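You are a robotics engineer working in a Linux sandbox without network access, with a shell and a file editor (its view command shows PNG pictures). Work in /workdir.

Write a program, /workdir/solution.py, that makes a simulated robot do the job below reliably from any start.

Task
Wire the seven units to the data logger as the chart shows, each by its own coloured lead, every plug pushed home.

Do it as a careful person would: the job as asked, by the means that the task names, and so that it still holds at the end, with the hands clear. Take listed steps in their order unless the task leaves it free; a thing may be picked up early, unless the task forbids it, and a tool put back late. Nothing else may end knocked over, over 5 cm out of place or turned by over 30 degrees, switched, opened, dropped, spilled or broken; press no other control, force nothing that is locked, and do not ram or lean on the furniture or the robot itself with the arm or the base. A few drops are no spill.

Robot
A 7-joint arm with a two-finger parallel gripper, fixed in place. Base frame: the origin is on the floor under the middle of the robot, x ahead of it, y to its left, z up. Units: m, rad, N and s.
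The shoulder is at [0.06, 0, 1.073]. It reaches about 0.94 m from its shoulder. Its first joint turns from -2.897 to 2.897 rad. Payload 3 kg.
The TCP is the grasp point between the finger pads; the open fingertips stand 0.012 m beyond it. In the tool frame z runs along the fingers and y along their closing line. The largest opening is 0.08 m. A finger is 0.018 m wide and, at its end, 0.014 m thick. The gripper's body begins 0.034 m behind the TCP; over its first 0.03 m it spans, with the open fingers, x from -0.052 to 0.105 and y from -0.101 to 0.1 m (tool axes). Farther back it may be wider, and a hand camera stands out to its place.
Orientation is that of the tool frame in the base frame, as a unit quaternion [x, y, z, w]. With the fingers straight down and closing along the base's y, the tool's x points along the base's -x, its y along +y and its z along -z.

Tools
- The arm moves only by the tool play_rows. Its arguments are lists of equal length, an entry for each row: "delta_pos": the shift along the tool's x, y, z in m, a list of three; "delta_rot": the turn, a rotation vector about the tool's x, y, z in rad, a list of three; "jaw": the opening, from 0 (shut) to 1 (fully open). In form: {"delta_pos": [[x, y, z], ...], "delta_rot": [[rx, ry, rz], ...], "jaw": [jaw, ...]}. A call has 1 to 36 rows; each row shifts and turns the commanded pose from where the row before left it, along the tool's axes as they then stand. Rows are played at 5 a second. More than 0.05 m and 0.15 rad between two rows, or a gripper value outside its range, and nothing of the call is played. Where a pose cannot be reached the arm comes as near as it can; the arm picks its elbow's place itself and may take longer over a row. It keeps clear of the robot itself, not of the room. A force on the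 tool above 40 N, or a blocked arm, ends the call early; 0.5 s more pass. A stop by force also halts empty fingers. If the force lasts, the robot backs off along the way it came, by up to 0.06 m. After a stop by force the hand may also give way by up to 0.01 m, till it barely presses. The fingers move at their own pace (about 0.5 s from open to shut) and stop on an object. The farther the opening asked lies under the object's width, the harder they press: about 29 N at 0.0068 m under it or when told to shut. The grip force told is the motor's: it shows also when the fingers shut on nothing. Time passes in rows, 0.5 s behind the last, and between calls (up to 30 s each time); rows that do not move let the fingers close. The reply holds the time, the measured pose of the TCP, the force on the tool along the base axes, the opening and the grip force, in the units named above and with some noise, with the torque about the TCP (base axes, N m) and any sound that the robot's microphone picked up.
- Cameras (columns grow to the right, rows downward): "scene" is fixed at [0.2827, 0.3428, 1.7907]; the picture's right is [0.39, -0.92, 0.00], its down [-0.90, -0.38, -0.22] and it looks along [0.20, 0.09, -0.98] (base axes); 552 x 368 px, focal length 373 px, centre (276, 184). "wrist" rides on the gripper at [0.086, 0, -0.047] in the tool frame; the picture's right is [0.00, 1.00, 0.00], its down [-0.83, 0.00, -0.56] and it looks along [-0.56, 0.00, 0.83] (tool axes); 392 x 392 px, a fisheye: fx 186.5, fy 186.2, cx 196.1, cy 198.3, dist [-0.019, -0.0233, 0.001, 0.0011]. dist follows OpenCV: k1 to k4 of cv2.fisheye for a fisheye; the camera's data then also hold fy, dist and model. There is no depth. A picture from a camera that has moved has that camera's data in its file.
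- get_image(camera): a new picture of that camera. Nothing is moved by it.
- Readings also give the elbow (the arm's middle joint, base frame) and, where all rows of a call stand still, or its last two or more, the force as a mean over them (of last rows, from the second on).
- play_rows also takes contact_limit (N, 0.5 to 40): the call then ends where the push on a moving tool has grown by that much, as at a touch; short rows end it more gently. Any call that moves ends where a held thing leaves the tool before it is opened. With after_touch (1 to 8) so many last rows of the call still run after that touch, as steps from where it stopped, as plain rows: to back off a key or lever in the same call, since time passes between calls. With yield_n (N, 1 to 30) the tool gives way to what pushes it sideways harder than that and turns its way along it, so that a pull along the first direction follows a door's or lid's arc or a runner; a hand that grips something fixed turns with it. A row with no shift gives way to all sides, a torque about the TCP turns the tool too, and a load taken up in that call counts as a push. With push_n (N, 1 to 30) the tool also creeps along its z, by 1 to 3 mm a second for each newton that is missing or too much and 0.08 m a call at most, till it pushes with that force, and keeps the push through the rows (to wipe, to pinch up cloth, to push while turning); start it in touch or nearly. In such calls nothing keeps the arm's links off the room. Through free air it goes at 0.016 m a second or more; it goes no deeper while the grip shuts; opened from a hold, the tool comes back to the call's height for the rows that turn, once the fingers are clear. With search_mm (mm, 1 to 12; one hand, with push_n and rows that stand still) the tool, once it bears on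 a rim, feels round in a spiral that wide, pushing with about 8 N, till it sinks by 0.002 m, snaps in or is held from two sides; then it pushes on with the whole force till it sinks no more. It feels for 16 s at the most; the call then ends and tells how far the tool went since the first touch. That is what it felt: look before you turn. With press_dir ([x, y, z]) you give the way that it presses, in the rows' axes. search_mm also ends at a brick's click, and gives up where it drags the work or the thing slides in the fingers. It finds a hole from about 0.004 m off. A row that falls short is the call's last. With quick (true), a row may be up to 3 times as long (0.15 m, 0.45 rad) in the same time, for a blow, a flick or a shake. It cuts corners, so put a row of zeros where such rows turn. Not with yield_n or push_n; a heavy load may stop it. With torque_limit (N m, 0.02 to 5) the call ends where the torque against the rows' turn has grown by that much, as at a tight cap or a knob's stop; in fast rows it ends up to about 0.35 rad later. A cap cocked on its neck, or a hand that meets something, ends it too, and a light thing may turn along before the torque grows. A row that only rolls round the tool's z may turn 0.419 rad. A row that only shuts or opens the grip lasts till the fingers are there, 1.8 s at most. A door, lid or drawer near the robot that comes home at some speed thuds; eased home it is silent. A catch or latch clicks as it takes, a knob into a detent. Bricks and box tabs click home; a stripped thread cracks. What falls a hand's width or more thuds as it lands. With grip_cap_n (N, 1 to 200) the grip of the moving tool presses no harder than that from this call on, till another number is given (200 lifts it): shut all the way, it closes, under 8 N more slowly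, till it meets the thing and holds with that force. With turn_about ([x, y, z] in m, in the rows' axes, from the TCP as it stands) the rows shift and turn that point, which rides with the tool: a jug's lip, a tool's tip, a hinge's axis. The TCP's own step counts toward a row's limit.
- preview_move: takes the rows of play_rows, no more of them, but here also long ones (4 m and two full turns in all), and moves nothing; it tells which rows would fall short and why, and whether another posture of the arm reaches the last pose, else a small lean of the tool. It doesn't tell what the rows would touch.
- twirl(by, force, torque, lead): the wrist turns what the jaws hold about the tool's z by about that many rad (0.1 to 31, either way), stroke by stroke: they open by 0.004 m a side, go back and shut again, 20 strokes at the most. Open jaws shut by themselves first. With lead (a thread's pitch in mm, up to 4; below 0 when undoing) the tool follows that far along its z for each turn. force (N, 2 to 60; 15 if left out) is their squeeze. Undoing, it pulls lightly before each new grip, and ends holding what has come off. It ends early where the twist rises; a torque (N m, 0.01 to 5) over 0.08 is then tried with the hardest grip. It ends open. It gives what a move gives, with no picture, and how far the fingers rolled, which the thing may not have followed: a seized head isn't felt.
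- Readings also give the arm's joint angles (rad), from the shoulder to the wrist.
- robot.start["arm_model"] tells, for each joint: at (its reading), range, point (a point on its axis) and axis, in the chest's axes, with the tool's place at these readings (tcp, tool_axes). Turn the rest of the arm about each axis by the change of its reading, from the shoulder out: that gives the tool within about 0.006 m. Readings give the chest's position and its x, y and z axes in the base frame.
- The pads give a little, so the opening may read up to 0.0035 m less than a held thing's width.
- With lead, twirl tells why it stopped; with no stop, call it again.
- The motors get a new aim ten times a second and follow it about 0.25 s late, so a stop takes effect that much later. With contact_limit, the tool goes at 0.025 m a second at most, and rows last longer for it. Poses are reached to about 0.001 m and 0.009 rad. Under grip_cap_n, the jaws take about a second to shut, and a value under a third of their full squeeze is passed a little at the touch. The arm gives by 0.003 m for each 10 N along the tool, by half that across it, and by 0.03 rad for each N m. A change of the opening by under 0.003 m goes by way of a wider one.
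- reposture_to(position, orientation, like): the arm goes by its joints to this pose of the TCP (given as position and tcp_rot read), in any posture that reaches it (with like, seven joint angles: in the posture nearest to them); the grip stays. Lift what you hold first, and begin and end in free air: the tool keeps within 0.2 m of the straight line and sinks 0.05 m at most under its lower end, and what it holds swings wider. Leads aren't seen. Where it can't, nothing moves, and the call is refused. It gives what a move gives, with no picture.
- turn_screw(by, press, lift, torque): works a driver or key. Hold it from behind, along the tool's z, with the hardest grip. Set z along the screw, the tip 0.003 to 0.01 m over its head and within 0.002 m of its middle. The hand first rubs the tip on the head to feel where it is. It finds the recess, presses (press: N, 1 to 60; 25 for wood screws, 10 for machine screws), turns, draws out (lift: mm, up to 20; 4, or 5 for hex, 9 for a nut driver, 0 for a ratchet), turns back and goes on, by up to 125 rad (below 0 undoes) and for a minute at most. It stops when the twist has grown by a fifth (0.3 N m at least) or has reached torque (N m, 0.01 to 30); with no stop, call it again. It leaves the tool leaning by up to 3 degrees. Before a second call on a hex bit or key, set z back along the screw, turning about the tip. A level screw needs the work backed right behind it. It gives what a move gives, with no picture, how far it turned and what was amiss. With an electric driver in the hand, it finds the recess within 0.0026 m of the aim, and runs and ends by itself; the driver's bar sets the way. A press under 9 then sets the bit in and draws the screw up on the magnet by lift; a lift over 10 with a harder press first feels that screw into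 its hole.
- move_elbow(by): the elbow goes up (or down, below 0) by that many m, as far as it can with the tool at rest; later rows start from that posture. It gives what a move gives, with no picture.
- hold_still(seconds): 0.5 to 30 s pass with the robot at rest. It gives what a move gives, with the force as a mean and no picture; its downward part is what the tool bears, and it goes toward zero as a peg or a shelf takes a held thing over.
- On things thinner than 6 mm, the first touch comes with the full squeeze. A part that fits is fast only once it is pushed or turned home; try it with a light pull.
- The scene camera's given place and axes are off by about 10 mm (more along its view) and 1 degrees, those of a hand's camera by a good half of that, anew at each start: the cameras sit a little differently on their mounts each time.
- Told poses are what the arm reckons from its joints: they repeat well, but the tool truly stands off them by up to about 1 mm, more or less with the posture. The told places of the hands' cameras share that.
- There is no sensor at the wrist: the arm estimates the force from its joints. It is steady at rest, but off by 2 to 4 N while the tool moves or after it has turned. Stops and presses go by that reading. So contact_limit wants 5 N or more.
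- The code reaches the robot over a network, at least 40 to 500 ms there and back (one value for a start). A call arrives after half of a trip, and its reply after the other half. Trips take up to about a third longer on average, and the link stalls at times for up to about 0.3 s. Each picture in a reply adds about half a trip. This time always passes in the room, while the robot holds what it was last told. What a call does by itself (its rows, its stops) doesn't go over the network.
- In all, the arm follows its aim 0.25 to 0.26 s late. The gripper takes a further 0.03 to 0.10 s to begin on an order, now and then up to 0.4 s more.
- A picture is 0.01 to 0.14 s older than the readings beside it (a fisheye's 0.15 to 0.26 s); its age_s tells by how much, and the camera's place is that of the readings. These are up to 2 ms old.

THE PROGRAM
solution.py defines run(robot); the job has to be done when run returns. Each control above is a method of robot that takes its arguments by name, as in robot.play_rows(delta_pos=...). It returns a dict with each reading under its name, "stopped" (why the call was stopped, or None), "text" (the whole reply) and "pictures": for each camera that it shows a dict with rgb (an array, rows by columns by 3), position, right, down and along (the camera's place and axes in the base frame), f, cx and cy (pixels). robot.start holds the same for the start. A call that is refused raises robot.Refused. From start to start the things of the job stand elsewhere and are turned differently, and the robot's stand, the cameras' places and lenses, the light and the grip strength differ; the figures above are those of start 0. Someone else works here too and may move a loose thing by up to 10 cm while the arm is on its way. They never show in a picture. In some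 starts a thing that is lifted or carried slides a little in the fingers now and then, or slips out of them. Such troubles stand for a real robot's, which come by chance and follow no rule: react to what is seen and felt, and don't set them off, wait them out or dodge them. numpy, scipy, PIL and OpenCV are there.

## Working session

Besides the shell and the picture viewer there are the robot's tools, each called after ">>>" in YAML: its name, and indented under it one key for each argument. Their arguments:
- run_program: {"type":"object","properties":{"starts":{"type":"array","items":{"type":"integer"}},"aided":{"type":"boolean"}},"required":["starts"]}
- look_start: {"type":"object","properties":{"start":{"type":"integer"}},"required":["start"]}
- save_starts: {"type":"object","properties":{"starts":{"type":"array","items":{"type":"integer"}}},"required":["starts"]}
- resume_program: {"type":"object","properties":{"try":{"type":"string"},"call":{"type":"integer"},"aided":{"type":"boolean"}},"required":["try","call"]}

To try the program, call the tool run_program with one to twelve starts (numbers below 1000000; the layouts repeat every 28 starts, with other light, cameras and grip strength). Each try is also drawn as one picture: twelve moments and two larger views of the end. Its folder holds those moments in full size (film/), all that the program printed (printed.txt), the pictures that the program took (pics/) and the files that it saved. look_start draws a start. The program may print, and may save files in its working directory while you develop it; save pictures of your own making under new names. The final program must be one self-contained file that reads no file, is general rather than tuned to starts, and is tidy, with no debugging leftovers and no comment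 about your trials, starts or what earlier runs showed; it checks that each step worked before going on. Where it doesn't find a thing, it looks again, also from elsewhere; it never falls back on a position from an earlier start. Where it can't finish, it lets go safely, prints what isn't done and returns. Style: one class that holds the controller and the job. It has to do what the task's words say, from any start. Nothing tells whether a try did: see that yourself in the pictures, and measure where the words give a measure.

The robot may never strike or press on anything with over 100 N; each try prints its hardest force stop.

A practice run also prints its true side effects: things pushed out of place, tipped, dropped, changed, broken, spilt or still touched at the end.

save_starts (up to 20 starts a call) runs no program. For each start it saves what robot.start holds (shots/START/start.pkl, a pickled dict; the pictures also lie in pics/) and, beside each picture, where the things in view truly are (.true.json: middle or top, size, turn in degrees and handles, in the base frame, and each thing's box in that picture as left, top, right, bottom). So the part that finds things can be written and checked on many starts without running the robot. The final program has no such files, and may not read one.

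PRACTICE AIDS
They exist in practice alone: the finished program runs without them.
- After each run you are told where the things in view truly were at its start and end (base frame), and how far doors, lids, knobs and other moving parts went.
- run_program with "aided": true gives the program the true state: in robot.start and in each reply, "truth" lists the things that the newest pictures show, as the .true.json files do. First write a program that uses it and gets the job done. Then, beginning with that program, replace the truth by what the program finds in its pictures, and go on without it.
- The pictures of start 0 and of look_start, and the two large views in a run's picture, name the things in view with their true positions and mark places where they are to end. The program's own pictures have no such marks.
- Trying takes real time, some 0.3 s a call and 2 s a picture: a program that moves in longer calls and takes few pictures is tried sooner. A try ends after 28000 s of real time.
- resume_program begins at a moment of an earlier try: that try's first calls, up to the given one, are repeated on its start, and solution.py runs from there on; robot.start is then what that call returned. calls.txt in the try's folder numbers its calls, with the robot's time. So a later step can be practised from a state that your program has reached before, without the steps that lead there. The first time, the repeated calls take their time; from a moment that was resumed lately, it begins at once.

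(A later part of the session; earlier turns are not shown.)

View /workdir/v/a.png

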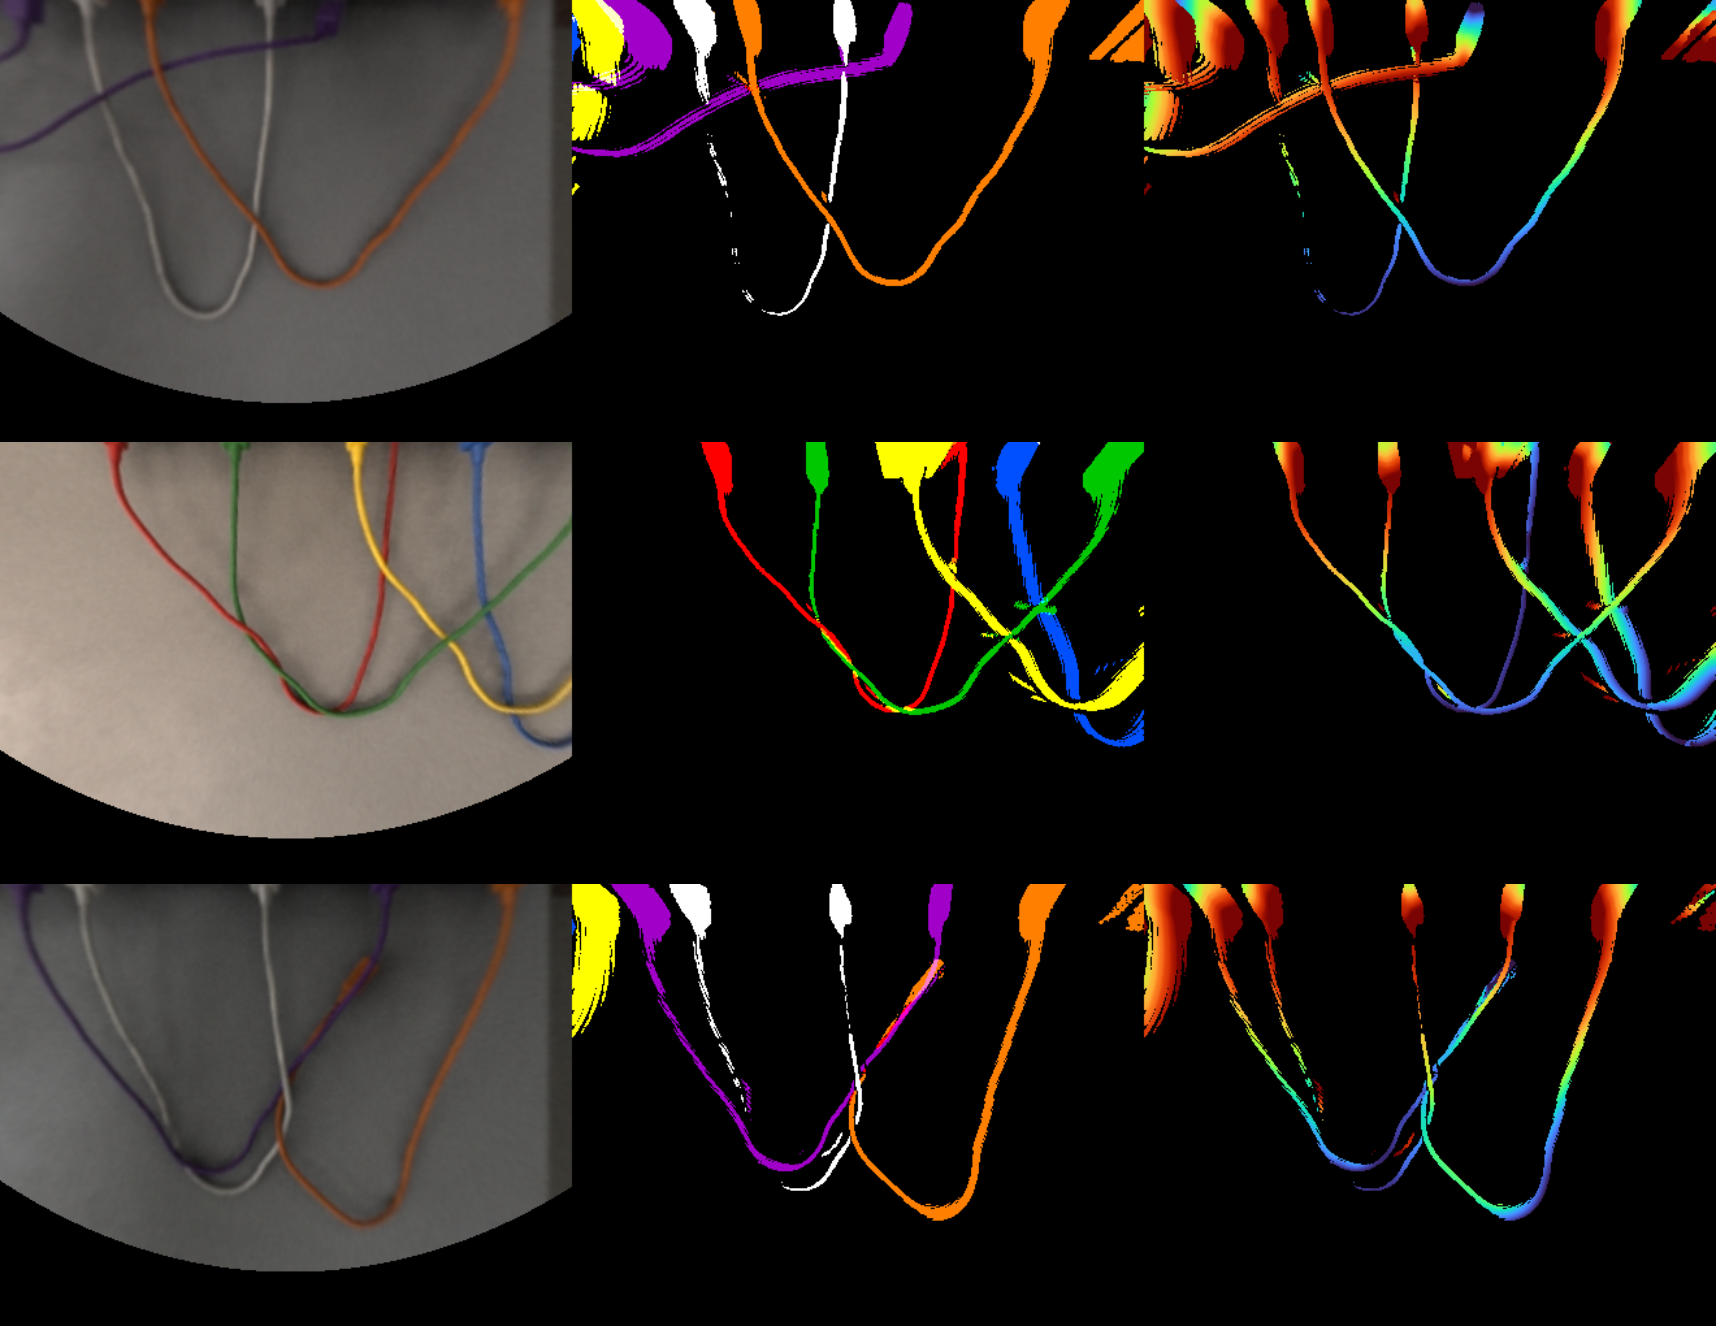

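```bash
cd /workdir && mv src/h_insert.py src/i_insert.py && mv src/g_take.py src/h_take.py && mv src/fa_map.py src/g_map.py && ./mk.sh x4 && python3 t24.py
```

```text
7.527835845947266
green [-376.9, -34.2, 1.8] 10 45 [7, 7, 6, 6, 6, 6, 6, 5, 5, 5, 4, 4, 4, 3, 3, 3, 3, 3, 3, 3, 3, 3, 3, 3, 3, 3, 3, 3, 3, 3, 3, 3, 3, 3, 3, 3, 3, 3, 3, 3, 3, 3, 3, 3, 3] 0.06355714797973633
green [-423.2, -55.5, 5.4] 41 45 [8, 7, 7, 6, 6, 6, 5, 5, 4, 4, 4, 4, 4, 4, 3, 3, 3, 3, 3, 3, 3, 3, 3, 3, 3, 3, 3, 3, 3, 3, 3, 3, 3, 3, 3, 2, 2, 2, 2, 3, 3, 3, 3, 3, 3] 0.0640559196472168
purple [38.4, -12.9, 23.2] 2 19 [39, 40, 34, 32, 32, 33, 33, 34, 34, 35, 35, 34, 34, 34, 35, 35, 35, 35, 34] 0.06132936477661133
purple [231.1, -19.2, 1.8] -32 45 [30, 32, 35, 36, 38, 40, 41, 41, 41, 42, 42, 42, 42, 41, 41, 41, 40, 40, 39, 38, 38, 37, 37, 36, 36, 36, 37, 37, 37, 35, 34, 34, 34, 34, 34, 34, 35, 35, 35, 35, 35, 35, 35, 35, 35] 0.06165361404418945
4.838279485702515
red [-211.7, 45.5, 11.2] -17 45 [11, 11, 10, 9, 10, 8, 7, 7, 7, 6, 5, 5, 4, 4, 4, 4, 4, 3, 3, 3, 4, 4, 2, 1, 1, 0, 0, 0, 3, 3, 3, 2, 2, 2, 2, 2, 2, 2, 2, 2, 2, 2, 2, 2, 2] 0.030637025833129883
4.997680187225342
red [-242.5, -75.4, 7.2] -30 45 [5, 5, 5, 5, 4, 4, 4, 3, 3, 3, 2, 2, 2, 2, 2, 2, 2, 3, 3, 2, 1, 1, 1, 1, 1, 1, 1, 1, 1, 1, 1, 1, 1, 1, 1, 1, 1, 2, 2, 1, 1, 1, 1, 1, 1] 0.046224117279052734
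red [-286.4, -60.0, 6.1] -27 45 [5, 5, 5, 5, 4, 4, 3, 3, 3, 2, 4, 4, 3, 2, 2, 1, 1, 1, 1, 1, 1, 1, 1, 1, 1, 2, 2, 1, 1, 1, 1, 1, 1, 1, 1, 2, 2, 1, 1, 1, 1, 1, 1, 1, 1] 0.04652905464172363
orange [253.9, -70.3, 2.7] -26 45 [-2, -2, 12, 12, 12, 12, 10, 7, 6, 4, 7, 7, 7, 7, 7, 7, 7, 7, 7, 7, 11, 13, 12, 12, 13, 14, 15, 15, 15, 16, 17, 17, 18, 18, 18, 18, 18, 19, 19, 19, 19, 19, 18, 18, 18] 0.035146474838256836
```

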